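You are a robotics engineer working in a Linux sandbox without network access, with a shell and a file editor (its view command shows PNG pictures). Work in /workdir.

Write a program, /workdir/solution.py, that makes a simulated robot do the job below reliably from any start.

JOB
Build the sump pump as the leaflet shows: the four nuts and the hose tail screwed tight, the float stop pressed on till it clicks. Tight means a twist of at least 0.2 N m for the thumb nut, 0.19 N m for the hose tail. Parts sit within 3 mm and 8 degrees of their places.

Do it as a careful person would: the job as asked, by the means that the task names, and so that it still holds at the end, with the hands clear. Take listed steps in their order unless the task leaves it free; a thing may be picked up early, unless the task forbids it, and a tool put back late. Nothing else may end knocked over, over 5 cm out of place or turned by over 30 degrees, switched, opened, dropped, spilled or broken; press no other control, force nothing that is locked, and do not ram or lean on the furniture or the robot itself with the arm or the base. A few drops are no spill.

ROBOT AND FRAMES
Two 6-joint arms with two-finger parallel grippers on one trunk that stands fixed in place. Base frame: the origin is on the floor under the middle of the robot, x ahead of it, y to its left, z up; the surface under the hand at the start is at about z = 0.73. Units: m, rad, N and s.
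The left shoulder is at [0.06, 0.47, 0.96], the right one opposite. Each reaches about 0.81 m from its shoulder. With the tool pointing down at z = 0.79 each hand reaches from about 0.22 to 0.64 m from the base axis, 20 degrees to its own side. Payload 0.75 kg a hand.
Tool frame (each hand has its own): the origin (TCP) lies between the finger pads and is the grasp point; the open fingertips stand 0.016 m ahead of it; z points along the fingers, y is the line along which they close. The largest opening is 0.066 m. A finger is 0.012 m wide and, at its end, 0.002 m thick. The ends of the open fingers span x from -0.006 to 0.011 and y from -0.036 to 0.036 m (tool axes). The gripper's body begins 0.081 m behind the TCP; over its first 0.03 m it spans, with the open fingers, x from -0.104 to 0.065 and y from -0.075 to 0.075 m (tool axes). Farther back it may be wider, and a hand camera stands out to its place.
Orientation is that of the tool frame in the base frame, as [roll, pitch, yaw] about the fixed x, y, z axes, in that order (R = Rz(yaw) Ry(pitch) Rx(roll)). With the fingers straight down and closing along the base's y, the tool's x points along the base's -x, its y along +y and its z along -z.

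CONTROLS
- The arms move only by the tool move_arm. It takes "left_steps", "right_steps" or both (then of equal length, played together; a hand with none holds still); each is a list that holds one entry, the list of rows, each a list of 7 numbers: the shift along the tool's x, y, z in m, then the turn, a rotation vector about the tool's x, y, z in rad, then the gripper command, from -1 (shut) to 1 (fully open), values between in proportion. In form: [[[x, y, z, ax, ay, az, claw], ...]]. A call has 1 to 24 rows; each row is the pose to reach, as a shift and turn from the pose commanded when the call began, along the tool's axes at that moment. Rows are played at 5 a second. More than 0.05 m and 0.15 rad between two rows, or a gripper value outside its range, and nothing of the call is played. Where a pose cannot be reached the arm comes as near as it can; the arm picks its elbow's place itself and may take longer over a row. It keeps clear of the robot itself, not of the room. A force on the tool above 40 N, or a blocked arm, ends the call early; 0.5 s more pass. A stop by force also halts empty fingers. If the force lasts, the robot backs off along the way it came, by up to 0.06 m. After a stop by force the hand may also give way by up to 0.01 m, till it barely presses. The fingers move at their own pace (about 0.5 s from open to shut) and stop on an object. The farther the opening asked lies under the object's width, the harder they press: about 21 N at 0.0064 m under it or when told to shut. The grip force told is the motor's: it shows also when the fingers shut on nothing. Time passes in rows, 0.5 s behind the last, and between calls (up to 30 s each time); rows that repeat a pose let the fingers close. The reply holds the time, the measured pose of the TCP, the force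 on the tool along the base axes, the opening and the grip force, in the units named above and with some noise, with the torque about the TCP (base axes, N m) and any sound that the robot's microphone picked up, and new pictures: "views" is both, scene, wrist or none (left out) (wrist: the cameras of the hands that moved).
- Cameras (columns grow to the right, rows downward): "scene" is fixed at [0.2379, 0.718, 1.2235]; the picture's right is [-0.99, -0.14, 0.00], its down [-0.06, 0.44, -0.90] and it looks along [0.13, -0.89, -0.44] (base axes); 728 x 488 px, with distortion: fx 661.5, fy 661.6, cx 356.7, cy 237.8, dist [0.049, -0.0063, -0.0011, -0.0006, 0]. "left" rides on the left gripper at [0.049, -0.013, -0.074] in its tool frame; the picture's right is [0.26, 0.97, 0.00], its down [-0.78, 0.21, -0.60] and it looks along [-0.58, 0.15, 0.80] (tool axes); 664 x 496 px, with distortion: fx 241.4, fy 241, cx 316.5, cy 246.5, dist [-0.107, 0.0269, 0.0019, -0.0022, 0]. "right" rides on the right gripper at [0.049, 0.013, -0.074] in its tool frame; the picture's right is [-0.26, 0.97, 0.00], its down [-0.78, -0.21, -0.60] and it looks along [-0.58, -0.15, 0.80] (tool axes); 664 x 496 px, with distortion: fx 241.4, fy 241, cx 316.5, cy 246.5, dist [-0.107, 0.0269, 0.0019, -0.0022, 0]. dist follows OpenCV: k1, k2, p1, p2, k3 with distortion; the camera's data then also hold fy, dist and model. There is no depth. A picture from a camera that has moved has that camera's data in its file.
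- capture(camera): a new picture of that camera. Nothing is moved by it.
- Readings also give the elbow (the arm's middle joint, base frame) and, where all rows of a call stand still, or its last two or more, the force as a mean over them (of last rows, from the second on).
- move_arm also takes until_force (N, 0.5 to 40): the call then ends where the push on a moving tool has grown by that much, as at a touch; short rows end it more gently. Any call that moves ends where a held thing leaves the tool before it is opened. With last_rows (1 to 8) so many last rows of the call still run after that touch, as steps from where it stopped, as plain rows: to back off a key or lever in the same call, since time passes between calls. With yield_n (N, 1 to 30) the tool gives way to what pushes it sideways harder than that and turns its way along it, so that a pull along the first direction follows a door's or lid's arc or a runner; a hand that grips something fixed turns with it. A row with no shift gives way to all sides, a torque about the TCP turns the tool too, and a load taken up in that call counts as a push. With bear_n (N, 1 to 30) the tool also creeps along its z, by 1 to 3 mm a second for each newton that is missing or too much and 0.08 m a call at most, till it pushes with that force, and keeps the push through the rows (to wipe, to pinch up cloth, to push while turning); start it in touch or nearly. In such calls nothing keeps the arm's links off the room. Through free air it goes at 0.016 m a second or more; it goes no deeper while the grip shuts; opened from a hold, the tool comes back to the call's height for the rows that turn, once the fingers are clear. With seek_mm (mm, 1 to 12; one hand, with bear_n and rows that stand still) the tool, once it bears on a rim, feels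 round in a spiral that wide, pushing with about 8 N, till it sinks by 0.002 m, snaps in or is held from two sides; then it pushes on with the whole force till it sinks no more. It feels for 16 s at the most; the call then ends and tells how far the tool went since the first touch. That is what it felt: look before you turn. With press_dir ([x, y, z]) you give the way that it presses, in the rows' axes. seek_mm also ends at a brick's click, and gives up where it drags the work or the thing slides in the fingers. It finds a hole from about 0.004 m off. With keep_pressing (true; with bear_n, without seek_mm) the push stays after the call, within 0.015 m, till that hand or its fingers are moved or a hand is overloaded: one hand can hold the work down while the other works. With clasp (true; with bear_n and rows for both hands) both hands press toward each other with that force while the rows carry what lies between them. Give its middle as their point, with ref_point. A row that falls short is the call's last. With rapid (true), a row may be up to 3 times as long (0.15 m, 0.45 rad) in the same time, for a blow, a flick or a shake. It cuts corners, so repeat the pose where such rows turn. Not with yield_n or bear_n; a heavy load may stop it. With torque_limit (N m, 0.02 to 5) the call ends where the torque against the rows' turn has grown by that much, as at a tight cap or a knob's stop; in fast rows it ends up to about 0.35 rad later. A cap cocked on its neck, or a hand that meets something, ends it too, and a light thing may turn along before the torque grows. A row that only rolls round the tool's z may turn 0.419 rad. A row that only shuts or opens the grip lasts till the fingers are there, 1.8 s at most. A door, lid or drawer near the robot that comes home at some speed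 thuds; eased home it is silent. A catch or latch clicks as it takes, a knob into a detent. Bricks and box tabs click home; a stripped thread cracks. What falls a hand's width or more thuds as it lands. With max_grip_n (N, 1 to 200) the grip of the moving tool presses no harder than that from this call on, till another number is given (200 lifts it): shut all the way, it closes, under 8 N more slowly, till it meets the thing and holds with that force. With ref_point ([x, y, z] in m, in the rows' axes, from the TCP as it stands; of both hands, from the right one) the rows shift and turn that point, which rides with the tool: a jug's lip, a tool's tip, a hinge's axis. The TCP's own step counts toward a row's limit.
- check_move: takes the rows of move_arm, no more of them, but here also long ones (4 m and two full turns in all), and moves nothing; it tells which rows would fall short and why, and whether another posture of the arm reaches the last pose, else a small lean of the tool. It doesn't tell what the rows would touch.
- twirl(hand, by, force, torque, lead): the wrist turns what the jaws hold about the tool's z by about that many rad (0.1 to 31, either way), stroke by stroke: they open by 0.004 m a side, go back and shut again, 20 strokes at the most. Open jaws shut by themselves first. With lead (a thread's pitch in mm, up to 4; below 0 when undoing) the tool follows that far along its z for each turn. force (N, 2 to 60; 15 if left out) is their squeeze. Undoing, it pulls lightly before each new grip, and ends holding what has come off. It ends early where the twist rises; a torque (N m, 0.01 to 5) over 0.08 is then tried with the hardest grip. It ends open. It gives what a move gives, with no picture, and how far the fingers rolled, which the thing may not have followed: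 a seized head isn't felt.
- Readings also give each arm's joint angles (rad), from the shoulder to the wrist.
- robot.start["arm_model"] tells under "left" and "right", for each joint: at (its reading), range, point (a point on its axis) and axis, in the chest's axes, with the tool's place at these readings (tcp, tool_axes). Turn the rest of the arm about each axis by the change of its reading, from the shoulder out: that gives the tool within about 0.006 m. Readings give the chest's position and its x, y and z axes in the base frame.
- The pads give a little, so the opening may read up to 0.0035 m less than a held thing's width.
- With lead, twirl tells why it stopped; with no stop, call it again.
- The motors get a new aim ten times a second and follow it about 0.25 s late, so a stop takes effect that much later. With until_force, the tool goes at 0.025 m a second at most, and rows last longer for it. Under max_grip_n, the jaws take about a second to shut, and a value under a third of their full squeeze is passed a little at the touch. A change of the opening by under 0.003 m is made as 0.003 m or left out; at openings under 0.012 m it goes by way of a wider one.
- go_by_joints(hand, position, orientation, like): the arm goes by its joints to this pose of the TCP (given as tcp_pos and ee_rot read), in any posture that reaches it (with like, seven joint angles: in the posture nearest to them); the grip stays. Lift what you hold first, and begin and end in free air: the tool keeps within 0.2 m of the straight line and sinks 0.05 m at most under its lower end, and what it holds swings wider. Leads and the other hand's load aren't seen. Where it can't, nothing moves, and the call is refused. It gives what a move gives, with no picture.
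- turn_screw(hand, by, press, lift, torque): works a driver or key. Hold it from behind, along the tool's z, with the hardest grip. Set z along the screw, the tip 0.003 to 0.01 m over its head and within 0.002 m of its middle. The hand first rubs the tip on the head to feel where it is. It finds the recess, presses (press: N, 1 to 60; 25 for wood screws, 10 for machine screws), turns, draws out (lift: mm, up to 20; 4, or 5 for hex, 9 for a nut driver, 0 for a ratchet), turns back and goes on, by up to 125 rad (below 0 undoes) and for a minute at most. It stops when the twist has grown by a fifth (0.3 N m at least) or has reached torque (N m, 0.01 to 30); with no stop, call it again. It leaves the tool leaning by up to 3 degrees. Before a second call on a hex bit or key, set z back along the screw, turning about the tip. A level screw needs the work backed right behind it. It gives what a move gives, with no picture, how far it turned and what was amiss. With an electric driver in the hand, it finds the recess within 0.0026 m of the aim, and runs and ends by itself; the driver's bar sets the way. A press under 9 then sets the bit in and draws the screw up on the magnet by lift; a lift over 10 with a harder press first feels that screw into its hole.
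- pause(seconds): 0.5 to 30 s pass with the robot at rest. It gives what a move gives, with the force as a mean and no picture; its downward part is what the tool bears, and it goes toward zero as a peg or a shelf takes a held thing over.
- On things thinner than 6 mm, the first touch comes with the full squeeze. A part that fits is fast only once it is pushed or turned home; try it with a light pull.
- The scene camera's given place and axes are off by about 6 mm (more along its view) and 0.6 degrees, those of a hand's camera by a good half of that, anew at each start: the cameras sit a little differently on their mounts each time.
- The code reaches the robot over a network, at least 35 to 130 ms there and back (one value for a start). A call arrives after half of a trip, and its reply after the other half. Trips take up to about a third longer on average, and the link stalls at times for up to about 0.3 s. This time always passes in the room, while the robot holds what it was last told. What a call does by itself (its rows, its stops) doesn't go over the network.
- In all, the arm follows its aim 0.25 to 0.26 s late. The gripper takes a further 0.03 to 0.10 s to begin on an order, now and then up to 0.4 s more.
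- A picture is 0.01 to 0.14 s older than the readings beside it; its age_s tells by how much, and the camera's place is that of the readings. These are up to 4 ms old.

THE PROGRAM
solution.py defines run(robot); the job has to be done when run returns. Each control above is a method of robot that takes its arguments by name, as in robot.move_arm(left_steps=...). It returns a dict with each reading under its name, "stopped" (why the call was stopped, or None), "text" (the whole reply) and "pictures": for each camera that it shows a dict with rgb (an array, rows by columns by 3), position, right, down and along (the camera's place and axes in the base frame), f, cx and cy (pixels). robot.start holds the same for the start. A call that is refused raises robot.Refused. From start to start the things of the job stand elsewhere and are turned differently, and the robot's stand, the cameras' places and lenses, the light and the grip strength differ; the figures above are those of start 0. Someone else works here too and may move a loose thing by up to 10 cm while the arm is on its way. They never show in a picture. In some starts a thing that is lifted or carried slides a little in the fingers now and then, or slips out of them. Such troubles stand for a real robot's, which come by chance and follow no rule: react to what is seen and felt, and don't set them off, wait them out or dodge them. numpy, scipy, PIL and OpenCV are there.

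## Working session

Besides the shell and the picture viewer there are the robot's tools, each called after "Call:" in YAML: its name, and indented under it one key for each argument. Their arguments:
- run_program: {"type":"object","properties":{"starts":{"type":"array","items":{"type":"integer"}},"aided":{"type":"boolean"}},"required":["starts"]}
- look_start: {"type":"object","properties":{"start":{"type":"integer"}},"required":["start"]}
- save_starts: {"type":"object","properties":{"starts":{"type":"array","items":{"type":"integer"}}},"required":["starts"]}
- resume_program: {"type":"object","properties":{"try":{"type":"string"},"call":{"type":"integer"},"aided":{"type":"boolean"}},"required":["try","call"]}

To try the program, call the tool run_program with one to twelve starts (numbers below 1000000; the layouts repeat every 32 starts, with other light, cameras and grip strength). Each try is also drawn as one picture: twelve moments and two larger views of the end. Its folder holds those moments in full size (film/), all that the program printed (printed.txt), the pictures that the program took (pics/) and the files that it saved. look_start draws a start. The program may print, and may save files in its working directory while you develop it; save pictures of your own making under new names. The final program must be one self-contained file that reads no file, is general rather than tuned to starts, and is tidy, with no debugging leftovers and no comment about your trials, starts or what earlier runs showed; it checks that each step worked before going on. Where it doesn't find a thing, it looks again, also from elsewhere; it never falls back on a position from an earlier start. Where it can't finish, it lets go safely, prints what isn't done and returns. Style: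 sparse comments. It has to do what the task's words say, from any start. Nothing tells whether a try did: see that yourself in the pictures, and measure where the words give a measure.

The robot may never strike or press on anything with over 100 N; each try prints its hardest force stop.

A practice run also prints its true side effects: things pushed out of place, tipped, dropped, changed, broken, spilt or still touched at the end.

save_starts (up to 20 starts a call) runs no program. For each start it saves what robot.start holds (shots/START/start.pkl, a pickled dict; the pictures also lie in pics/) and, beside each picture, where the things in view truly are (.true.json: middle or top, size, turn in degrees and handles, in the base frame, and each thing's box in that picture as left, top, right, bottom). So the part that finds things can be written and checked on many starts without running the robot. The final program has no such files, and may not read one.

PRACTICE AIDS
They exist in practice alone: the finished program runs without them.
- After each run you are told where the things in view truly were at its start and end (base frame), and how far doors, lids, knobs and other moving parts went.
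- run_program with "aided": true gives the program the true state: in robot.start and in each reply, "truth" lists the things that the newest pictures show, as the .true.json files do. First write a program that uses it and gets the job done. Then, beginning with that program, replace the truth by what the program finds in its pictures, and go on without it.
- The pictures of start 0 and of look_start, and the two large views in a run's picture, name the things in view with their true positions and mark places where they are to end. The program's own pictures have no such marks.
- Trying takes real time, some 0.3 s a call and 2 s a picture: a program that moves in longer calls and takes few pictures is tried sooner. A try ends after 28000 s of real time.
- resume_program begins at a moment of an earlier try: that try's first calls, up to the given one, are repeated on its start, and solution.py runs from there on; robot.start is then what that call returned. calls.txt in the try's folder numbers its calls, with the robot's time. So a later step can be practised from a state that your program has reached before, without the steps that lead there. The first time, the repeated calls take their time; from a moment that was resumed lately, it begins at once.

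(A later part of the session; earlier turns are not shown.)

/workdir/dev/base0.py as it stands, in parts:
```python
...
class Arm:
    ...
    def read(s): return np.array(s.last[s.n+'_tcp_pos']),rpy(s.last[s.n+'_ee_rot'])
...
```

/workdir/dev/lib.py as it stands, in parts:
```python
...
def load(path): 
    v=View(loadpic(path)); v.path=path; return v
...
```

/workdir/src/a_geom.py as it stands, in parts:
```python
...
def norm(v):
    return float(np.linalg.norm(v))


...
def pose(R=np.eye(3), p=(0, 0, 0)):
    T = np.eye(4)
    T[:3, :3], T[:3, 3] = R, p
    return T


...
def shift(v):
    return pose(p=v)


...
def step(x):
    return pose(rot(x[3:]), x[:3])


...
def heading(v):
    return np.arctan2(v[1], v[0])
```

View /workdir/pics/a.png

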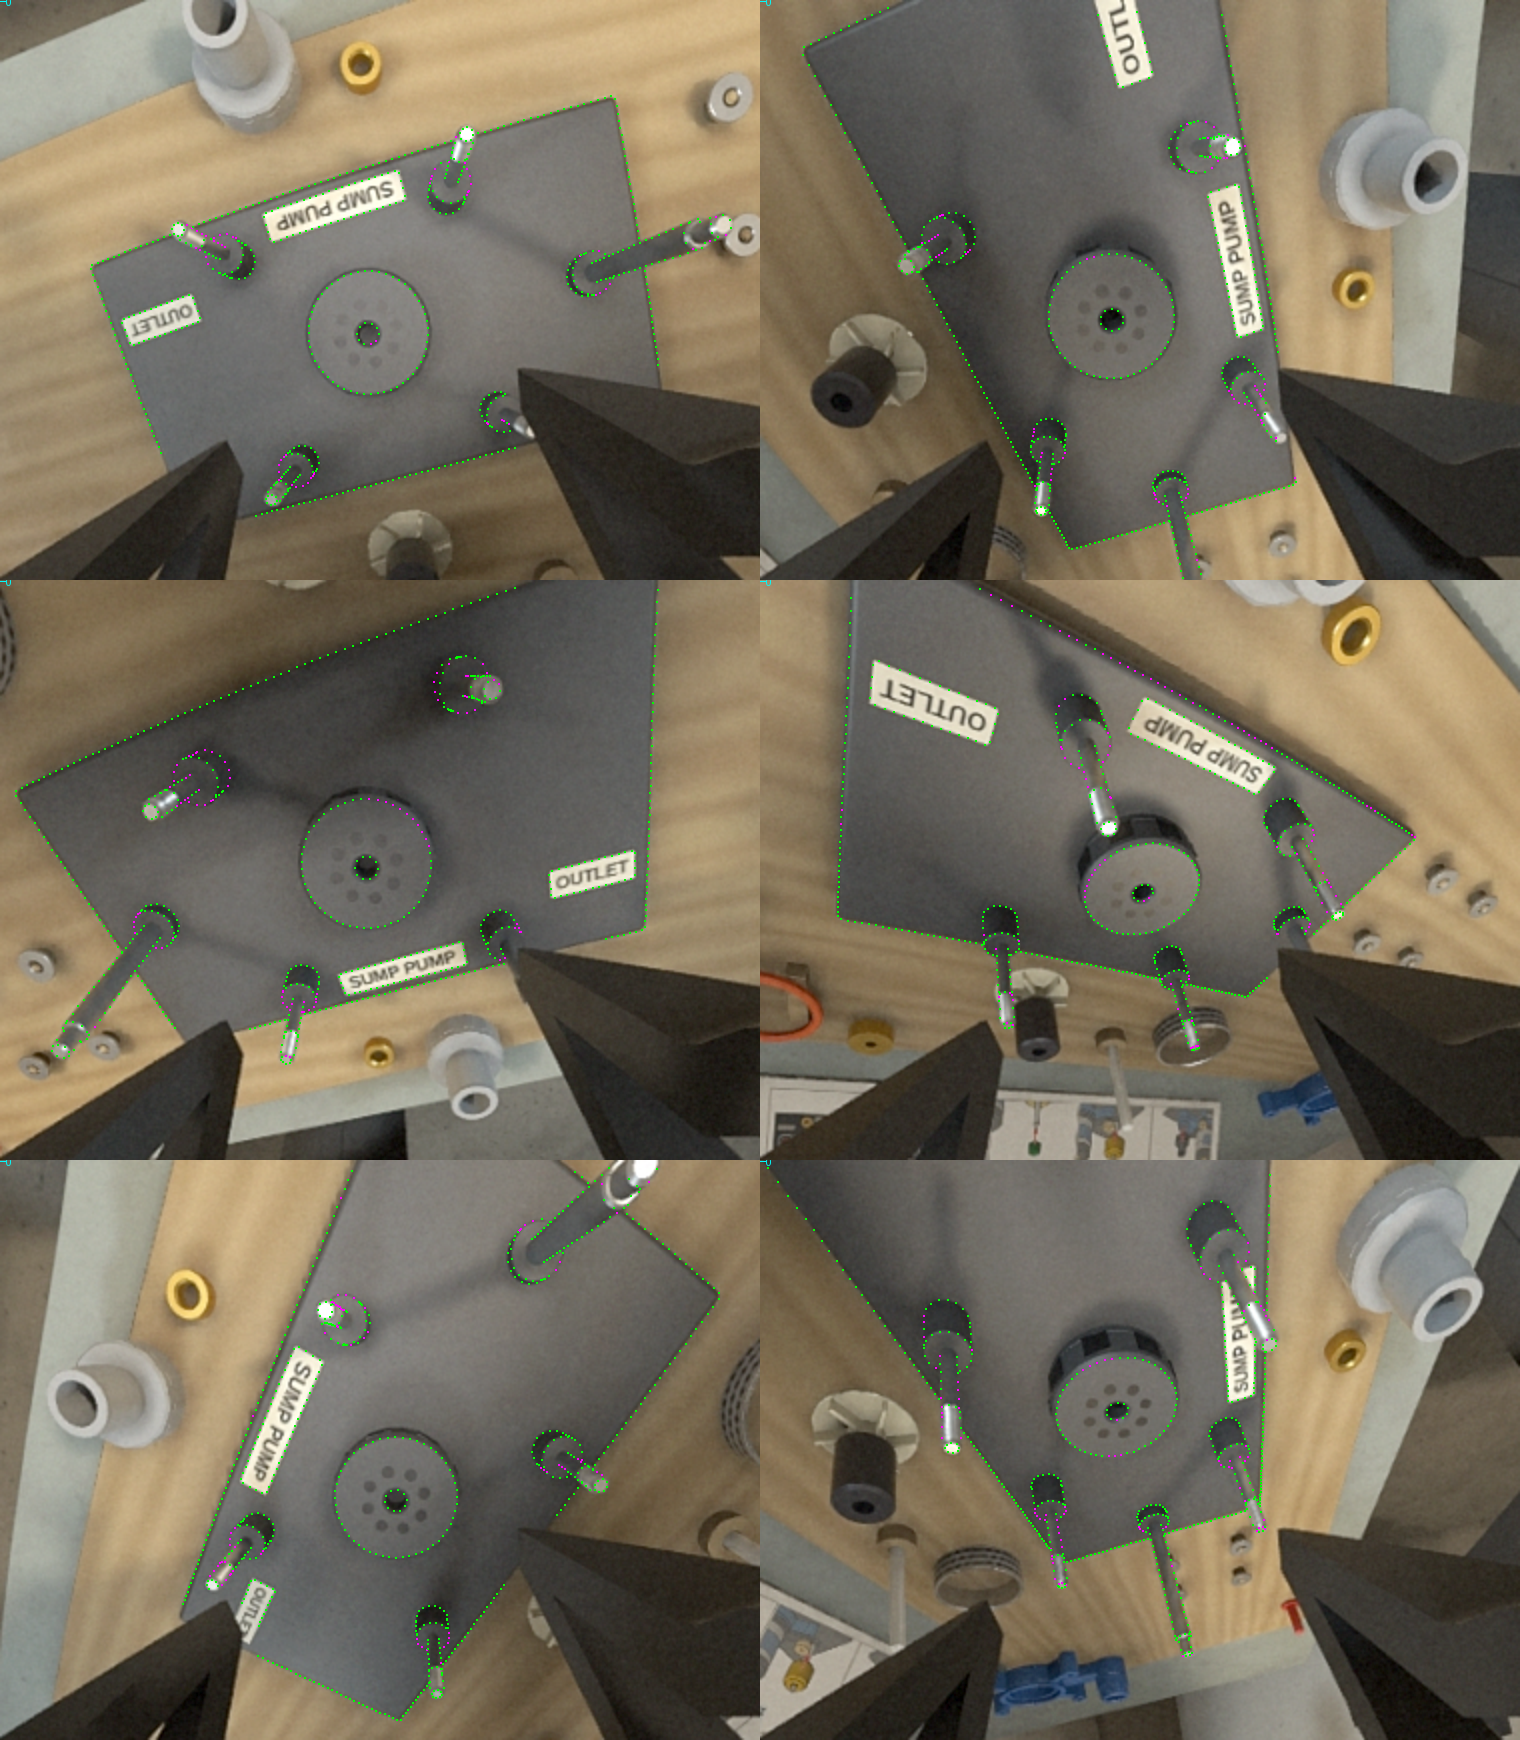

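```bash
cd /workdir; df -h /workdir | tail -1; cat > src/d_kin.py <<'E'


# ---------------------------------------------------------------- kinematics

UPPER, CRANK, FORE, HAND = 0.30585, 0.19596, 0.3, 0.1997
LOW = np.array([-3.05, -1.81, 0.04, -3.05, -1.83, -3.05])
HIGH = np.array([3.05, 1.2217, 3.1, 3.05, 2.19, 3.05])
DOWN = np.diag([-1.0, 1, -1])


def links(shoulder, q):
    """The tool's pose, and a point on each joint's axis with that axis."""
    R0 = rot(Z * q[0])
    R2 = R0 @ rot(Y * (q[1] + q[2]))
    R3 = R2 @ rot(Z * q[3])
    R5 = R3 @ rot(Y * q[4]) @ rot(Z * q[5])
    elbow = shoulder + UPPER * R0 @ [np.sin(q[1] + CRANK), 0, np.cos(q[1] + CRANK)]
    wrist = elbow + FORE * R2[:, 2]
    points = np.array([shoulder, shoulder, elbow, wrist, wrist, wrist])
    axes = np.array([Z, R0[:, 1], R0[:, 1], R2[:, 2], R3[:, 1], R5[:, 2]])
    return pose(R5, wrist + HAND * R5[:, 2]), points, axes


def jacobian(shoulder, q, point):
    _, points, axes = links(shoulder, q)
    return np.c_[np.cross(axes, point - points), axes].T


def solve(shoulder, T):
    """The joint angles for a tool pose, elbow up; None where the arm is too short."""
    w = T[:3, 3] - HAND * T[:3, 2] - shoulder
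    c = (w @ w - UPPER ** 2 - FORE ** 2) / (2 * UPPER * FORE)
    if abs(c) >= 1:
        return None
    bend = np.arccos(c)
    lean = np.arctan2(np.hypot(w[0], w[1]), w[2]) - np.arctan2(FORE * np.sin(bend), UPPER + FORE * c)
    M = (rot(Z * heading(w)) @ rot(Y * (lean + bend))).T @ T[:3, :3]
    return np.array([heading(w), lean - CRANK, bend + CRANK, np.arctan2(M[1, 2], M[0, 2]),
                     np.arccos(np.clip(M[2, 2], -1, 1)), np.arctan2(M[2, 1], -M[2, 0])])
E
cat > dev/rec.py <<'E'
import pickle
class Rec:
    """logs all calls; pictures are referenced by their number per camera"""
    def __init__(s,robot):
        s.robot=robot; s.Refused=robot.Refused; s.start=robot.start; s.n={}; s.f=open('log.pkl','wb'); s.calls=0; s.tag=None; s.put('start',{},robot.start)
    def put(s,name,kw,r):
        d={k:v for k,v in r.items() if k!='pictures'}; d['pics']={}
        for c,p in (r.get('pictures') or {}).items():
            d['pics'][c]=s.n.get(c,0); p['number']=s.n.get(c,0); s.n[c]=s.n.get(c,0)+1
        pickle.dump((name,kw,d,s.tag),s.f); s.f.flush()
    def __getattr__(s,name):
        def f(**kw):
            r=getattr(s.robot,name)(**kw); s.calls+=1; s.put(name,kw,r); return r
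        return f
def readlog(d):
    import glob
    L=[]; f=open(d+'/log.pkl','rb'); files={c:sorted(glob.glob(d+f'/pics/*_{c}.png'),key=lambda a:int(a.split('/')[-1].split('_')[0])) for c in('left','right','scene')}
    while True:
        try: L.append(pickle.load(f))
        except EOFError: break
        L[-1][2]['files']={c:files[c][k] for c,k in L[-1][2]['pics'].items() if k<len(files[c])}
    return L
E
cat > dev/xarm.py <<'E'
exec(open('/workdir/dev/lib.py').read())
from rec import *
SH={'left':np.array([.06,.47,.96]),'right':np.array([.06,-.47,.96])}
def readT(r,n): return pose(Rotation.from_euler('xyz',r[n+'_ee_rot']).as_matrix(),r[n+'_tcp_pos'])
def readq(r,n):
    q=np.array(r[n+'_joint angles'])[[0,1,3,4,5,6]]
    return q*([-1,1,1,-1,1,-1] if n=='left' else 1)
def okq(q): return q is not None and (q>LOW+.03).all() and (q<HIGH-.03).all() and q[2]>.4 and q[4]>.25
class XArm:
    def __init__(s,robot,n): s.r=robot; s.n=n; s.sh=SH[n]; s.last=robot.start; s.T=readT(s.last,n); s.g=1.
    def sync(s,T):
        s.r.tag=(s.n,T); s.last=s.r.go_by_joints(hand=s.n,position=T[:3,3].tolist(),orientation=Rotation.from_matrix(T[:3,:3]).as_euler('xyz').tolist()); s.T=T
    def rows(s,P,g=None,**kw):
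        s.g=s.g if g is None else g
        s.r.tag=(s.n,P[-1])
        s.last=s.r.move_arm(**{s.n+'_steps':[[[*gap(s.T,T).tolist(),s.g] for T in P]]},**kw); s.T=P[-1]
        ex=[l for l in s.last['text'].split('\n') if not l.startswith(('left_','right_','chest','t:','left joints','right joints'))]
        if ex: print('   !!',ex)
    def go(s,T,g=None,hold=0,st=.04,n=1,**kw):
        x=gap(s.T,T); n=max(n,int(np.ceil(max(norm(x[:3])/st,norm(x[3:])/.14))))
        P=[s.T@step(x*k/n) for k in range(1,n+1)]+[T]*hold
        while len(P)>24: s.rows(P[:20]); P=P[20:]
        s.rows(P,g,**kw)
    def show(s,tag=''):
        l=s.last; M=readT(l,s.n)
        print(tag,'t',l['t'],'err',((M-s.T)[:3,3]*1e3).round(1),'dq',((solve(s.sh,M)-solve(s.sh,s.T))*1e3).round(1),'F',l[s.n+'_wrist_force'],'M',l[s.n+'_moment'],'w',l[s.n+'_grip_width'],l[s.n+'_grip_force'])
E
cat > solution.py <<'E'
exec(open('/workdir/dev/xarm.py').read())
def run(robot):
    robot=Rec(robot); rng=np.random.default_rng(int(robot.start['left_tcp_pos'][0]*1e4))
    foot=[t for t in robot.start['truth'] if t['name']=='pump foot'][0]; f=np.array(foot['centre'])*[1,1,0]+[0,0,.76]
    A=[XArm(robot,'right'),XArm(robot,'left')]
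    home={a.n:pose(DOWN,[.3,a.sh[1]*.85,1.0]) for a in A}
    for a in A: a.sync(home[a.n]); a.show('sync')
    for a in A:
        k=0
        for tries in range(5000):
            psi=heading(f-a.sh); tilt=rng.uniform(-10,35)*DEG; 
            R=rot(Z*psi)@rot(-Y*tilt)@rot(X*rng.uniform(-20,20)*DEG)@DOWN@rot(Z*rng.uniform(-2.4,2.4))
            p=f+rng.uniform(-1,1,3)*[.07,.07,0]-R[:,2]*rng.uniform(.13,.22)
            T=pose(R,p)
            if p[2]<.885 or p[0]>.53 or not all(okq(solve(a.sh,a.T@step(gap(a.T,T)*u))) for u in np.linspace(0,1,12)): continue
            if abs(solve(a.sh,T)[5]-solve(a.sh,a.T)[5])>2: continue
            a.go(T,hold=1,views='wrist'); a.show('far')
            for j in range(3):
                d=rng.normal(size=3)*rng.choice([.001,.003,.008]); T=shift(d)@a.T
                if okq(solve(a.sh,T)):
                    a.go(T,hold=1,views='wrist' if j==1 else 'none'); a.show(f'  small {(d*1e3).round(1)}')
            k+=1
            if k>=16: break
        a.go(pose(a.T[:3,:3],a.T[:3,3]*[1,1,0]+[0,0,.98])) if okq(solve(a.sh,pose(a.T[:3,:3],a.T[:3,3]*[1,1,0]+[0,0,.98]))) else 0
        a.sync(home[a.n])
E
```

```text
/dev/vda        252G  1.6G   80G   2% /
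```

Call:
run_program:
  starts: [1,6,22,26]
  aided: true

```text
start 1: the program ran to its end; ended at 179 s after 133 calls; force stops 0; side effects: none; picture: runs/008_start1/film.png
truly, at the start (base frame, m): pump foot middle [0.402, -0.032, 0.794], turned -90.0 degrees; inlet screen middle [0.524, 0.08, 0.75], turned 148.0 degrees; ceramic shaft middle [0.547, 0.022, 0.779], turned -90.0 degrees; thrust bush middle [0.299, 0.166, 0.746], turned -25.0 degrees; pump casing middle [0.517, 0.257, 0.764], turned 73.0 degrees; impeller middle [0.519, -0.099, 0.764], turned 45.0 degrees; casing seal middle [0.541, -0.188, 0.754], turned -90.0 degrees; pump motor middle [0.512, -0.354, 0.781], turned -132.0 degrees; stud washer middle [0.403, 0.135, 0.751], turned -90.0 degrees; stud washer middle [0.403, 0.187, 0.751], turned -90.0 degrees; stud washer middle [0.348, 0.135, 0.751], turned -90.0 degrees; stud washer middle [0.348, 0.187, 0.751], turned -90.0 degrees; check valve middle [0.304, 0.1, 0.759], turned -1.0 degrees; switch float middle [0.331, -0.422, 0.76], turned -15.0 degrees; thumb nut middle [0.259, -0.141, 0.739], turned -144.0 degrees; thumb nut middle [0.26, -0.013, 0.743], turned 90.0 degrees
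truly, at the end (base frame, m): pump foot middle [0.402, -0.032, 0.794], turned -90.0 degrees; inlet screen middle [0.524, 0.08, 0.75], turned 148.0 degrees; ceramic shaft middle [0.547, 0.022, 0.779], turned -90.0 degrees; thrust bush middle [0.299, 0.166, 0.746], turned -25.0 degrees; pump casing middle [0.517, 0.257, 0.764], turned 73.0 degrees; impeller middle [0.519, -0.099, 0.764], turned 45.0 degrees; casing seal middle [0.541, -0.188, 0.754], turned -90.0 degrees; pump motor middle [0.512, -0.354, 0.781], turned -132.0 degrees; stud washer middle [0.403, 0.135, 0.751], turned -90.0 degrees; stud washer middle [0.348, 0.135, 0.751], turned -90.0 degrees; check valve middle [0.304, 0.1, 0.759], turned -1.0 degrees; switch float middle [0.331, -0.422, 0.76], turned -15.0 degrees; thumb nut middle [0.259, -0.141, 0.739], turned -144.0 degrees; thumb nut middle [0.26, -0.013, 0.743], turned 90.0 degrees; thumb nut middle [0.285, -0.199, 0.749], turned 144.0 degrees; thumb nut middle [0.28, -0.344, 0.749], turned 180.0 degrees
2  3.6 -2. ] F [-2.0, 2.1, 1.1] M [0.05, 0.0, -0.02] w 0.0659 0.1
  small [  9.4 -12.4   7. ] t 155.6 err [ -5.1   4.6 -11.2] dq [-5.1  7.1 19.   6.   1.2 -7.3] F [-1.1, 2.5, 0.4] M [-0.03, 0.01, 0.02] w 0.0659 0.1
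far t 157.2 err [  1.    2.7 -14.1] dq [ 4.8 28.2  0.1 -5.5  1.5  7.2] F [2.4, -2.7, -0.2] M [-0.02, -0.01, -0.02] w 0.0659 0.0
  small [-2.3 -0.7  0.7] t 158.2 err [  1.5   3.9 -13.9] dq [ 6.5 25.6  3.4 -5.1  1.   6.3] F [2.1, -3.2, -0.7] M [0.0, 0.06, -0.04] w 0.0659 0.0
  small [-2.1 -0.1 -0.9] t 159.2 err [  1.8   4.  -13.8] dq [ 6.3 25.9  3.2 -1.9  1.9  3.5] F [0.9, -2.7, -1.2] M [-0.01, 0.02, 0.0] w 0.0659 0.1
  small [ 0.9  0.  -0.6] t 160.2 err [  0.8   3.9 -13.2] dq [ 4.  24.   3.6 -1.6  4.2  1.7] F [0.6, -2.4, -0.5] M [0.04, 0.03, 0.01] w 0.0659 0.0
far t 162.0 err [ -4.7   4.  -10.9] dq [-3.3  8.7 14.9 -3.1  5.3  1. ] F [-1.5, 3.7, 0.0] M [0.0, 0.02, 0.03] w 0.0659 0.2
  small [-0.  -3.5 -1.9] t 163.0 err [ -3.7   5.3 -11.5] dq [-1.4  8.  18.1 -0.4  4.2 -0.6] F [-1.4, 3.2, -0.2] M [-0.04, -0.01, -0.02] w 0.0659 0.0
  small [-0.4 -0.5 -0.4] t 164.0 err [ -3.1   5.7 -11.4] dq [ 0.5  8.1 17.2 -3.9  5.4  3.6] F [-0.5, 3.6, -0.5] M [-0.01, 0.02, -0.03] w 0.0659 0.2
  small [-1.9 -4.  -1.3] t 165.0 err [  0.5   7.4 -11.6] dq [ 7.2  8.6 17.2 -3.4  3.2  6.5] F [-1.1, 3.3, 0.4] M [-0.02, 0.0, -0.05] w 0.0659 0.0
far t 168.0 err [ -4.2   1.6 -10.4] dq [-4.4  3.2 28.8  2.7 -8.7 -5.8] F [-2.7, 3.0, -1.3] M [0.01, -0.04, 0.04] w 0.0659 0.1
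  small [ 7.4 -9.5  7.1] t 169.0 err [ -2.6   2.3 -10.8] dq [ -1.7  -0.3  36.4   4.1 -13.1   4.7] F [-4.3, 4.0, -1.5] M [-0.01, -0.05, -0.01] w 0.0659 0.1
  small [ 6.  -0.5 -5.1] t 170.0 err [ -3.9   1.9 -11. ] dq [ -3.9  -2.2  40.6   4.2 -13.8   1.2] F [-5.0, 3.6, -1.0] M [-0.03, -0.02, -0.01] w 0.0659 0.1
  small [ 1.7 -1.1  2.1] t 171.0 err [ -4.    1.3 -10.8] dq [ -4.8  -3.9  43.5   4.6 -16.4   6. ] F [-3.8, 4.9, -1.3] M [-0.02, -0.02, -0.02] w 0.0659 0.1
far t 173.2 err [  0.4   4.  -18.4] dq [ 5.8 31.6  2.4 -7.8  2.5  8.3] F [1.6, -3.1, 0.1] M [0.04, 0.02, 0.01] w 0.0659 0.0
  small [-0.2  1.3  0.1] t 174.2 err [  0.    3.3 -18.2] dq [ 3.4 32.7  0.5 -3.   4.2  3.4] F [1.9, -2.7, -0.3] M [0.05, 0.02, 0.0] w 0.0659 0.0
  small [-0.5  1.5  1.7] t 175.2 err [ -0.6   3.6 -18.3] dq [ 3.  30.3  5.6 -1.4 -0.5  2.1] F [2.4, -3.6, -0.4] M [0.01, 0.01, 0.0] w 0.0659 0.1
  small [ 0.4  9.9 22.3] t 176.2 err [ -3.4  -0.2 -16.7] dq [-5.5 28.9  4.  -0.1 -1.1 -5.3] F [1.7, -2.7, -1.3] M [-0.06, -0.02, 0.01] w 0.0659 0.1

start 6: the program ran to its end; ended at 184 s after 133 calls; force stops 0; side effects: none; picture: runs/008_start6/film.png
truly, at the start (base frame, m): pump foot middle [0.45, -0.047, 0.794], turned -91.0 degrees; inlet screen middle [0.33, 0.114, 0.75], turned 11.0 degrees; ceramic shaft middle [0.596, 0.006, 0.779], turned -91.0 degrees; thrust bush middle [0.574, -0.145, 0.746], turned 167.0 degrees; pump casing middle [0.559, 0.221, 0.764], turned -91.0 degrees; impeller middle [0.504, -0.227, 0.764], turned 164.0 degrees; casing seal middle [0.588, -0.204, 0.754], turned -91.0 degrees; pump motor middle [0.585, -0.38, 0.781], turned 29.0 degrees; stud washer middle [0.452, 0.12, 0.751], turned -91.0 degrees; stud washer middle [0.453,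 0.172, 0.751], turned -91.0 degrees; stud washer middle [0.397, 0.121, 0.751], turned -91.0 degrees; stud washer middle [0.398, 0.173, 0.751], turned -91.0 degrees; check valve middle [0.354, -0.09, 0.759], turned -12.0 degrees; switch float middle [0.344, -0.403, 0.76], turned -158.0 degrees; thumb nut middle [0.328, -0.008, 0.749], turned -162.0 degrees; thumb nut middle [0.401, -0.383, 0.749], turned -101.0 degrees
truly, at the end (base frame, m): pump foot middle [0.45, -0.047, 0.794], turned -91.0 degrees; inlet screen middle [0.33, 0.114, 0.75], turned 11.0 degrees; ceramic shaft middle [0.596, 0.006, 0.779], turned -91.0 degrees; thrust bush middle [0.574, -0.145, 0.746], turned 167.0 degrees; pump casing middle [0.559, 0.221, 0.764], turned -91.0 degrees; impeller middle [0.504, -0.227, 0.764], turned 164.0 degrees; casing seal middle [0.588, -0.204, 0.754], turned -91.0 degrees; pump motor middle [0.585, -0.38, 0.781], turned 29.0 degrees; stud washer middle [0.452, 0.12, 0.751], turned -91.0 degrees; stud washer middle [0.453, 0.172, 0.751], turned -91.0 degrees; stud washer middle [0.397, 0.121, 0.751], turned -91.0 degrees; stud washer middle [0.398, 0.173, 0.751], turned -91.0 degrees; check valve middle [0.354, -0.09, 0.759], turned -12.0 degrees; switch float middle [0.344, -0.403, 0.76], turned -158.0 degrees; thumb nut middle [0.328, -0.008, 0.749], turned -162.0 degrees; thumb nut middle [0.401, -0.383, 0.749], turned -101.0 degrees
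-2.6  7. ] F [-3.1, 1.9, -0.5] M [-0.04, -0.04, 0.01] w 0.0659 0.1
  small [-0.4  0.6 -1.8] t 158.6 err [ -3.    2.8 -10.9] dq [-0.2 10.4 11.2  5.8  2.4  0.6] F [-2.4, 2.0, 0.1] M [0.04, 0.05, -0.04] w 0.0659 0.0
  small [ 4.8  0.  -5.9] t 159.5 err [ -6.7   1.6 -12.7] dq [-6.   8.8 18.6  7.1  1.  -6. ] F [-2.9, 1.5, 0.3] M [0.02, 0.04, -0.01] w 0.0659 0.1
far t 164.3 err [  0.1   2.9 -18.9] dq [  5.4  31.2   4.4 -11.    0.9  -0.9] F [1.1, -3.7, -1.3] M [0.01, 0.06, 0.04] w 0.0659 0.2
  small [ -4.4   3.8 -10.3] t 165.3 err [  0.6   4.6 -19.3] dq [ 6.5 29.8  9.2 -6.8 -1.1  6. ] F [2.0, -3.7, -1.6] M [0.07, 0.04, 0.0] w 0.0659 0.0
  small [-6.3 -0.1  6.5] t 166.2 err [  0.7   4.  -18.8] dq [ 6.5 29.2  9.  -7.7 -2.5 10.2] F [1.7, -2.7, -0.6] M [-0.05, 0.0, -0.04] w 0.0659 0.0
  small [-2.4 -0.6 -0.6] t 167.2 err [  1.    3.9 -17.2] dq [ 7.5 25.9  9.3 -9.3 -4.3 11.2] F [1.5, -1.5, -1.0] M [-0.01, 0.02, -0.02] w 0.0659 0.0
far t 169.6 err [ -1.5   1.4 -13.3] dq [ -1.1  27.7 -13.7   4.1  11.   -7.2] F [-3.4, 3.1, 0.1] M [0.01, -0.01, -0.01] w 0.0659 0.0
  small [-0.6  0.   0.7] t 170.6 err [ -0.7   1.2 -14.3] dq [ -0.4  38.  -30.8   4.1  17.6  -9. ] F [-0.7, -0.1, 0.5] M [-0.04, -0.07, 0.0] w 0.0659 0.0
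  small [-0.4 -1.   0.9] t 171.5 err [ -0.6   2.9 -17.7] dq [ 2.3 31.  -5.6  1.9  5.5 -3. ] F [2.8, -1.5, 0.2] M [0.03, 0.06, -0.01] w 0.0659 0.0
far t 173.1 err [ -3.6  -2.4 -23. ] dq [-5.4 42.8 -5.2 -7.6  1.   2.7] F [1.5, -3.4, 0.6] M [0.03, 0.04, -0.05] w 0.0659 0.1
  small [ 1.   0.6 -0.3] t 174.1 err [ -4.7  -1.8 -21.9] dq [-7.2 39.3 -3.3 -6.5  4.3  3. ] F [0.9, -4.2, 0.5] M [-0.05, 0.0, -0.06] w 0.0659 0.0
  small [-1.2  1.6 -0.5] t 175.0 err [ -4.3  -0.9 -21.8] dq [-6.1 38.8 -3.1 -6.7  7.3  4.2] F [1.8, -3.0, 0.0] M [0.06, 0.05, 0.01] w 0.0659 0.1
  small [ -2.1   3.8 -12.9] t 176.0 err [ -4.1   0.1 -22. ] dq [-5.2 38.  -0.5 -6.3  5.9  2.9] F [2.5, -4.0, -1.1] M [0.0, 0.02, -0.02] w 0.0659 0.0
far t 177.9 err [ -6.    1.1 -12.2] dq [-7.6  9.5 19.5  0.6 -4.3  1.8] F [-2.0, 2.3, -0.5] M [-0.03, -0.02, -0.02] w 0.0659 0.1
  small [ 2.7 -1.7  0.3] t 178.9 err [ -5.9   1.4 -11.4] dq [-7.3  8.6 18.2  0.7 -1.1 -2.2] F [-2.2, 3.2, -0.4] M [-0.02, 0.01, -0.01] w 0.0659 0.1
  small [ 1.5 -1.1  1.1] t 179.9 err [ -5.8   1.2 -11.3] dq [-7.6  7.6 20.   2.2 -3.6 -3.4] F [-1.8, 2.9, -0.7] M [0.0, -0.05, 0.01] w 0.0659 0.0
  small [-5.9 -5.6  4.9] t 180.8 err [  0.    6.3 -12.2] dq [ 6.1  6.1 25.5  0.2 -7.7  5.8] F [-2.1, 3.8, -0.1] M [-0.05, -0.04, -0.01] w 0.0659 0.0

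start 22: the program ran to its end; ended at 174 s after 132 calls; force stops 0; side effects: none; picture: runs/008_start22/film.png
truly, at the start (base frame, m): pump foot middle [0.404, -0.069, 0.794], turned -90.0 degrees; inlet screen middle [0.543, 0.109, 0.75], turned -124.0 degrees; ceramic shaft middle [0.549, -0.014, 0.779], turned -90.0 degrees; thrust bush middle [0.497, -0.141, 0.746], turned -22.0 degrees; pump casing middle [0.533, 0.255, 0.764], turned 83.0 degrees; impeller middle [0.282, -0.09, 0.764], turned 144.0 degrees; casing seal middle [0.544, -0.224, 0.754], turned -90.0 degrees; pump motor middle [0.464, -0.452, 0.781], turned 75.0 degrees; stud washer middle [0.403, 0.098, 0.751], turned -90.0 degrees; stud washer middle [0.403, 0.15, 0.751], turned -90.0 degrees; stud washer middle [0.348, 0.098, 0.751], turned -90.0 degrees; stud washer middle [0.348, 0.15, 0.751], turned -90.0 degrees; check valve middle [0.311, 0.263, 0.759], turned -59.0 degrees; switch float middle [0.286, -0.227, 0.76], turned 27.0 degrees; thumb nut middle [0.295, -0.16, 0.749], turned 66.0 degrees; thumb nut middle [0.26, -0.304, 0.737], turned -144.0 degrees
truly, at the end (base frame, m): pump foot middle [0.404, -0.069, 0.794], turned -90.0 degrees; inlet screen middle [0.543, 0.109, 0.75], turned -124.0 degrees; ceramic shaft middle [0.549, -0.014, 0.779], turned -90.0 degrees; thrust bush middle [0.497, -0.141, 0.746], turned -22.0 degrees; pump casing middle [0.533, 0.255, 0.764], turned 83.0 degrees; impeller middle [0.282, -0.09, 0.764], turned 144.0 degrees; casing seal middle [0.544, -0.224, 0.754], turned -90.0 degrees; pump motor middle [0.464, -0.452, 0.781], turned 75.0 degrees; stud washer middle [0.403, 0.098, 0.751], turned -90.0 degrees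; stud washer middle [0.403, 0.15, 0.751], turned -90.0 degrees; stud washer middle [0.348, 0.098, 0.751], turned -90.0 degrees; stud washer middle [0.348, 0.15, 0.751], turned -90.0 degrees; check valve middle [0.311, 0.263, 0.759], turned -59.0 degrees; switch float middle [0.286, -0.227, 0.76], turned 27.0 degrees; thumb nut middle [0.295, -0.16, 0.749], turned 66.0 degrees; thumb nut middle [0.26, -0.304, 0.737], turned -144.0 degrees
 err [ -1.4   3.6 -22.6] dq [ 0.9 35.4  1.2 -9.7  7.2  7.6] F [1.6, -3.2, -0.5] M [0.06, 0.02, 0.0] w 0.066 0.1
  small [ 0.7 -0.   0.8] t 151.0 err [ -2.    3.6 -23.4] dq [-0.1 35.5  3.7 -8.8  5.5  5.2] F [0.8, -4.1, 0.6] M [0.06, 0.04, 0.0] w 0.066 0.1
far t 153.8 err [ -1.6   1.9 -22.4] dq [-0.8 35.9  3.  -0.2  1.8  2.3] F [1.9, -2.8, -1.3] M [0.08, 0.0, 0.0] w 0.066 0.1
  small [-4.7 -0.9 -5.9] t 154.7 err [  1.7   4.4 -21.6] dq [ 6.9 34.   3.5 -3.3  1.9  2.2] F [1.6, -3.1, -0.4] M [0.04, 0.03, -0.03] w 0.066 0.1
  small [ 8.9  1.7 -6.5] t 155.7 err [ -3.    2.6 -14.1] dq [-2.8 17.8  9.   0.9  3.9 -3.8] F [-1.1, 0.4, -0.2] M [-0.03, -0.01, 0.01] w 0.066 0.0
  small [ 0.5 -1.3 -0.8] t 156.7 err [ -3.5   3.7 -12.9] dq [-2.1 11.7 15.3 -0.3  2.9 -0.7] F [-2.0, 2.3, -1.2] M [-0.01, 0.01, -0.02] w 0.066 0.0
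far t 158.0 err [ -2.    1.1 -19.7] dq [-3.1 36.  -3.8  6.4  6.7 -4.2] F [0.9, -2.9, 0.4] M [-0.01, -0.04, -0.03] w 0.066 0.0
  small [ 3.7  3.9 -3.5] t 159.0 err [ -3.3   1.5 -20. ] dq [-3.2 34.2  0.4  1.7  6.8 -1.3] F [1.9, -3.1, 0.3] M [0.05, 0.04, 0.02] w 0.066 0.0
  small [1.3 0.5 6.5] t 160.0 err [ -5.4   3.2 -24.9] dq [-4.6 35.1 14.2  1.4  0.5 -1.5] F [0.3, -0.5, -1.1] M [0.0, 0.01, 0.02] w 0.066 0.0
  small [ -5.6 -12.4  -7.7] t 161.0 err [ -1.5   6.5 -11.8] dq [ 5.1  9.  17.2 -1.2  6.3  7.8] F [-2.7, 2.0, -0.5] M [0.02, 0.03, -0.02] w 0.066 0.2
far t 162.8 err [  0.8   2.9 -19.5] dq [ 4.3 33.3  4.1  0.6 -6.3  1.6] F [1.4, -2.2, -1.1] M [-0.03, 0.01, -0.03] w 0.066 0.1
  small [-0.8  5.  -1.1] t 163.7 err [ -1.6   3.  -19.1] dq [ 0.4 30.6  6.9  0.4 -2.1  0.6] F [2.6, -3.2, -1.3] M [0.03, 0.04, 0.01] w 0.066 0.0
  small [-5.5  4.3 -0.6] t 164.7 err [  0.8   4.8 -18.2] dq [ 5.5 28.2  9.2  2.6 -4.2 -0.3] F [1.8, -3.0, 0.4] M [0.05, 0.05, 0.0] w 0.066 0.1
  small [-1.4  8.9 -5.7] t 165.7 err [ -2.3   2.5 -17.9] dq [-1.3 29.6  6.4  0.6 -2.1 -0.6] F [1.5, -2.2, -0.8] M [0.0, 0.02, 0.04] w 0.066 0.1
far t 167.7 err [ -4.9   4.  -11.1] dq [-5.3  7.4 21.7  4.2 -2.5  1.3] F [-1.7, 2.8, -0.3] M [-0.04, -0.05, -0.04] w 0.066 0.0
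  small [-0.5 -0.7  1. ] t 168.6 err [ -4.    3.8 -10. ] dq [-3.6  6.8 19.2  2.8 -2.   1.3] F [-1.0, 3.6, -0.4] M [0.03, -0.08, -0.01] w 0.066 0.1
  small [-0.1  0.6 -0.4] t 169.6 err [-3.8  3.1 -9.5] dq [-4.1  8.7 14.4  2.9  1.   0.8] F [-1.3, 1.9, -0.7] M [-0.01, -0.02, -0.04] w 0.066 0.1
  small [-3.1  5.  -0.8] t 170.6 err [ -2.6   1.4 -15.6] dq [-3.7 26.7  4.7  2.3 -0.1  2. ] F [0.9, -3.3, -0.2] M [0.03, 0.01, -0.03] w 0.066 0.0

start 26: the program ran to its end; ended at 182 s after 134 calls; force stops 0; side effects: none; picture: runs/008_start26/film.png
truly, at the start (base frame, m): pump foot middle [0.434, 0.013, 0.794], turned -93.0 degrees; inlet screen middle [0.586, 0.13, 0.75], turned -93.0 degrees; ceramic shaft middle [0.582, 0.06, 0.779], turned -93.0 degrees; thrust bush middle [0.336, 0.06, 0.746], turned 45.0 degrees; pump casing middle [0.577, 0.337, 0.764], turned 3.0 degrees; impeller middle [0.542, 0.003, 0.764], turned -166.0 degrees; casing seal middle [0.564, -0.15, 0.754], turned -93.0 degrees; pump motor middle [0.489, -0.259, 0.781], turned 160.0 degrees; stud washer middle [0.443, 0.18, 0.751], turned -93.0 degrees; stud washer middle [0.446, 0.232, 0.751], turned -93.0 degrees; stud washer middle [0.389, 0.183, 0.751], turned -93.0 degrees; stud washer middle [0.392, 0.235, 0.751], turned -93.0 degrees; check valve middle [0.567, 0.202, 0.759], turned 103.0 degrees; switch float middle [0.351, -0.374, 0.76], turned 105.0 degrees; thumb nut middle [0.326, -0.117, 0.749], turned 108.0 degrees; thumb nut middle [0.322, -0.236, 0.749], turned 171.0 degrees
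truly, at the end (base frame, m): pump foot middle [0.431, 0.014, 0.794], turned -92.0 degrees; inlet screen middle [0.586, 0.13, 0.75], turned -93.0 degrees; ceramic shaft middle [0.582, 0.06, 0.779], turned -93.0 degrees; pump casing middle [0.577, 0.337, 0.764], turned 3.0 degrees; impeller middle [0.542, 0.003, 0.764], turned -166.0 degrees; casing seal middle [0.564, -0.15, 0.754], turned -93.0 degrees; pump motor middle [0.489, -0.259, 0.781], turned 160.0 degrees; stud washer middle [0.443, 0.18, 0.751], turned -93.0 degrees; stud washer middle [0.446, 0.232, 0.751], turned -93.0 degrees; stud washer middle [0.389, 0.183, 0.751], turned -93.0 degrees; stud washer middle [0.392, 0.235, 0.751], turned -93.0 degrees; check valve middle [0.567, 0.202, 0.759], turned 103.0 degrees; switch float middle [0.351, -0.374, 0.76], turned 105.0 degrees; thumb nut middle [0.326, -0.117, 0.749], turned 108.0 degrees; thumb nut middle [0.322, -0.236, 0.749], turned 171.0 degrees; thumb nut middle [0.324, -0.03, 0.749], turned -11.0 degrees
3.6] dq [ 6.1 23.5  3.  -1.8  1.9  2.1] F [1.2, -2.0, 0.4] M [0.05, 0.01, -0.01] w 0.0659 0.0
  small [11.3 -4.  -0.3] t 155.5 err [ -6.6   3.9 -11.3] dq [-8.1  6.9 24.2  3.3 -3.2 -7.8] F [-2.5, 3.6, -0.6] M [0.0, -0.01, 0.03] w 0.0659 0.0
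far t 158.4 err [ -5.    1.8 -13.2] dq [-3.3 11.7 16.9 -1.3  2.1 10. ] F [-3.4, 3.7, 0.3] M [-0.02, -0.01, -0.02] w 0.0659 0.0
  small [-6.9 -0.7 -2.2] t 159.5 err [  0.2   4.7 -20.9] dq [ 6.4 30.   7.5 -2.6 -1.2 10.7] F [3.3, -3.5, 0.2] M [0.05, 0.02, -0.02] w 0.0659 0.0
  small [ 8.2  5.5 -2.4] t 160.4 err [ -6.    1.4 -18.5] dq [-5.3 19.1 19.8 -0.3 -3.2  1. ] F [-1.2, 2.0, -0.8] M [-0.05, -0.01, 0.04] w 0.0659 0.1
  small [ 0.4 -0.6  1. ] t 161.4 err [ -5.8   1.6 -17.4] dq [-4.1 17.  20.5 -2.4 -2.7  3.4] F [-3.2, 3.4, -0.4] M [-0.02, -0.02, 0.03] w 0.0659 0.1
far t 163.6 err [  0.8   4.3 -11.5] dq [ 7.7 15.4  6.7 -5.   6.2 -3.7] F [-3.5, 4.1, -1.0] M [-0.04, -0.02, 0.02] w 0.0659 0.1
  small [-2.9  2.6  2.6] t 164.6 err [  2.4   3.  -19.4] dq [ 7.7 36.9 -8.2 -3.7  6.4 -4. ] F [2.2, -3.1, -0.3] M [0.0, 0.03, 0.0] w 0.0659 0.0
  small [ 8.2  5.5 11.3] t 165.7 err [ -5.4  -0.4 -21.7] dq [-6.2 24.1 22.9 -2.3 -2.9 -4. ] F [-1.1, 1.0, -1.2] M [0.01, -0.03, 0.06] w 0.0659 0.1
  small [ 9.2 -2.1 -7.7] t 166.7 err [-1.  -2.  -6.6] dq [ -3.1  21.9 -21.2  -1.    9.9  -3.2] F [-0.5, 0.4, 1.0] M [0.02, -0.01, 0.0] w 0.0659 0.1
far t 170.1 err [  1.4   3.9 -12.2] dq [ 6.4 27.8 -3.1 -6.2  9.2  2. ] F [1.2, -3.4, -0.2] M [0.04, -0.01, 0.03] w 0.0659 0.0
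  small [ 2.8 -5.1 -0. ] t 171.1 err [ 0.   6.2 -8.3] dq [ 4.5 10.2 11.1  0.2  6.4 -1.4] F [-0.3, 2.3, -0.7] M [-0.01, -0.06, 0.02] w 0.0659 0.0
  small [ 1.   0.  -0.5] t 172.0 err [-0.9  5.7 -7.9] dq [ 1.8  9.9 10.3  0.   8.6 -3.1] F [-0.7, 2.1, 0.3] M [0.04, 0.01, 0.06] w 0.0659 0.1
  small [12.9 -2.4  8.9] t 173.0 err [-3.9  3.2 -7.9] dq [-5.9  7.5 14.   3.2  2.7 -4.6] F [-1.7, 1.4, 0.0] M [-0.01, -0.07, 0.01] w 0.0659 0.1
far t 175.6 err [ -6.4   0.3 -11.1] dq [-8.3  8.7 17.5 -2.3  0.5  4. ] F [-2.9, 4.1, -0.5] M [0.01, 0.0, -0.01] w 0.0659 0.1
  small [-0.4 -4.7 -1.8] t 176.5 err [ -3.3   1.2 -10.5] dq [-2.9 14.5  4.6 -3.1  7.4  5.9] F [-1.4, 3.3, -0.7] M [0.01, -0.04, -0.05] w 0.0659 0.0
  small [-2.3 -3.4  0.5] t 177.5 err [ -0.4   3.9 -11.8] dq [ 3.7 13.3 11.4 -2.9  1.6  5.6] F [-1.6, 3.9, -0.8] M [-0.03, -0.01, -0.04] w 0.0659 0.1
  small [ 0.8 -0.   1.1] t 178.5 err [ -1.1   3.6 -11.7] dq [ 2.9 11.8 13.1 -4.3  0.9  3.3] F [-1.5, 4.5, -1.0] M [0.01, -0.05, 0.0] w 0.0659 0.0
```

```bash
cd /workdir; ls -la --time-style=full-iso runs/008_start*/log.pkl runs/008_start*/solution.py | cut -c30-; cat > /tmp/an.py <<'E'
exec(open('/workdir/dev/xarm.py').read())
import sys
for st in (1,6):
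  L=readlog(f'runs/008_start{st}')
  e=[];
  for name,kw,d,tag in L[1:]:
    n,T=tag; M=readT(d,n); q=readq(d,n); e.append(np.r_[(solve(SH[n],M)-q)*1e3,((links(SH[n],q)[0]-M)[:3,3])*1e3])
  e=np.array(e); print(e.mean(0),e.std(0))
  print([ (k,v) for k,v in L[1][2].items() if k in('text',)])
  for name,kw,d,tag in L[1:4]+L[-68:-64]:
    n,T=tag; M=readT(d,n); print(name,n,(M-T)[:3,3]*1e3,(solve(SH[n],M)-solve(SH[n],T))*1e3)
E
python3 /tmp/an.py; grep -h '!!' runs/008*/printed.txt | head
```

```text
25 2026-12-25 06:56:40.250131396 +0000 runs/008_start1/log.pkl
63 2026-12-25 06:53:02.946879818 +0000 runs/008_start1/solution.py
07 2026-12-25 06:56:28.694706629 +0000 runs/008_start22/log.pkl
63 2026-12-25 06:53:02.417135690 +0000 runs/008_start22/solution.py
21 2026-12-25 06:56:39.823928532 +0000 runs/008_start26/log.pkl
63 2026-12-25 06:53:00.477496789 +0000 runs/008_start26/solution.py
29 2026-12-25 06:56:32.241042439 +0000 runs/008_start6/log.pkl
63 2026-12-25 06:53:01.431677423 +0000 runs/008_start6/solution.py
[ 0.04  0.08  0.02  0.01 -0.15  0.16 -0.04  0.01  0.03] [0.75 1.02 1.71 1.32 1.56 1.49 0.29 0.27 0.36]
[('text', 't: 1.8\nleft_tcp_pos: [0.2623, 0.124, 1.0682]\nleft_ee_rot: [3.122, -0.009, 3.14]\nleft_wrist_force: [-0.6, 0.8, 0.7]\nleft_moment: [-0.03, 0.07, -0.01]\nleft_grip_width: 0.0659\nleft_grip_force: 0.1\nleft_joint angles: [1.042, 0.157, 0.0, 1.344, 0.0, 1.662, 1.04]\nleft_elbow: [0.1131, 0.379, 1.247]\nright_tcp_pos: [0.2994, -0.3985, 0.9962]\nright_ee_rot: [-3.134, -0.016, 3.14]\nright_wrist_force: [1.7, 0.1, 0.8]\nright_moment: [-0.02, -0.02, -0.03]\nright_grip_width: 0.0659\nright_grip_force: 0.0\nright_joint angles: [0.291, -0.323, 0.0, 2.121, -0.002, 1.361, 0.291]\nright_elbow: [0.0229, -0.4811, 1.2628]\nchest position: [0.0001, -0.0, 0.96]\nchest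 axes: [[1.0, -0.0001, 0.0], [0.0001, 1.0, 0.0], [0.0, 0.0, 1.0]]')]
go_by_joints right [-0.6  1.  -3.8] [ 6.62 13.81  1.21 -2.69  2.49  8.73]
go_by_joints left [ 0.2 -1.8 -4.2] [-8.24 16.66  0.09  2.04 -0.49 -7.05]
move_arm right [-1.22 -4.53 -9.45] [-2.39  5.68 21.79 -3.58 -0.79  4.76]
move_arm right [  1.79  -0.25 -18.02] [-2.09 38.35 -6.92 -3.21  3.5  -3.04]
move_arm right [  0.59  -2.45 -17.8 ] [-2.77 30.26  7.7  -1.21  4.38  1.31]
go_by_joints right [-0.5  1.1 -4.4] [ 6.71 13.19  3.78 -2.46 -1.68 -1.39]
move_arm left [ -1.85   6.56 -10.37] [ 7.8   9.38 15.14  4.59  3.56 -4.39]
[-0.07  0.15 -0.17 -0.31 -0.2   0.15 -0.01  0.05  0.04] [0.67 1.25 2.27 1.37 1.76 1.74 0.3  0.28 0.39]
[('text', 't: 1.5\nleft_tcp_pos: [0.3685, 0.1979, 0.9903]\nleft_ee_rot: [3.128, -0.011, 3.14]\nleft_wrist_force: [0.1, -0.8, 0.6]\nleft_moment: [0.01, 0.04, -0.02]\nleft_grip_width: 0.0659\nleft_grip_force: 0.0\nleft_joint angles: [0.724, 0.204, 0.0, 1.539, -0.003, 1.415, 0.723]\nleft_elbow: [0.1489, 0.3909, 1.2421]\nright_tcp_pos: [0.2998, -0.3986, 0.9959]\nright_ee_rot: [-3.136, -0.018, -3.141]\nright_wrist_force: [1.4, 0.8, 0.2]\nright_moment: [0.02, 0.02, -0.03]\nright_grip_width: 0.0659\nright_grip_force: 0.2\nright_joint angles: [0.29, -0.321, 0.0, 2.121, 0.0, 1.361, 0.29]\nright_elbow: [0.0229, -0.481, 1.2628]\nchest position: [-0.0001, -0.0001, 0.9599]\nchest axes: [[1.0, -0.0001, 0.0], [0.0001, 1.0, 0.0], [0.0, 0.0, 1.0]]')]
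go_by_joints right [-0.2  0.9 -4.1] [ 3.86 16.16  0.21 -0.24  2.47  3.27]
go_by_joints left [-0.1 -1.1 -4. ] [-4.77 15.95  0.04  0.57  1.9  -1.25]
move_arm right [ -1.32  -5.01 -13.04] [ -5.67   9.44  25.07   5.35 -12.07  -9.09]
move_arm right [ -0.16  -1.81 -15.08] [-2.46 25.06  7.6   1.87 -0.4  -2.32]
move_arm right [ -1.06  -2.81 -18.8 ] [-1.8  27.72 15.51  1.09 -1.05 -0.8 ]
go_by_joints right [-0.1  0.6 -3.7] [ 5.73 13.87  0.8  -4.24  1.22 10.18]
move_arm left [  0.93   4.29 -12.18] [ 4.44 14.76  8.57  0.07  5.46 -7.98]
```

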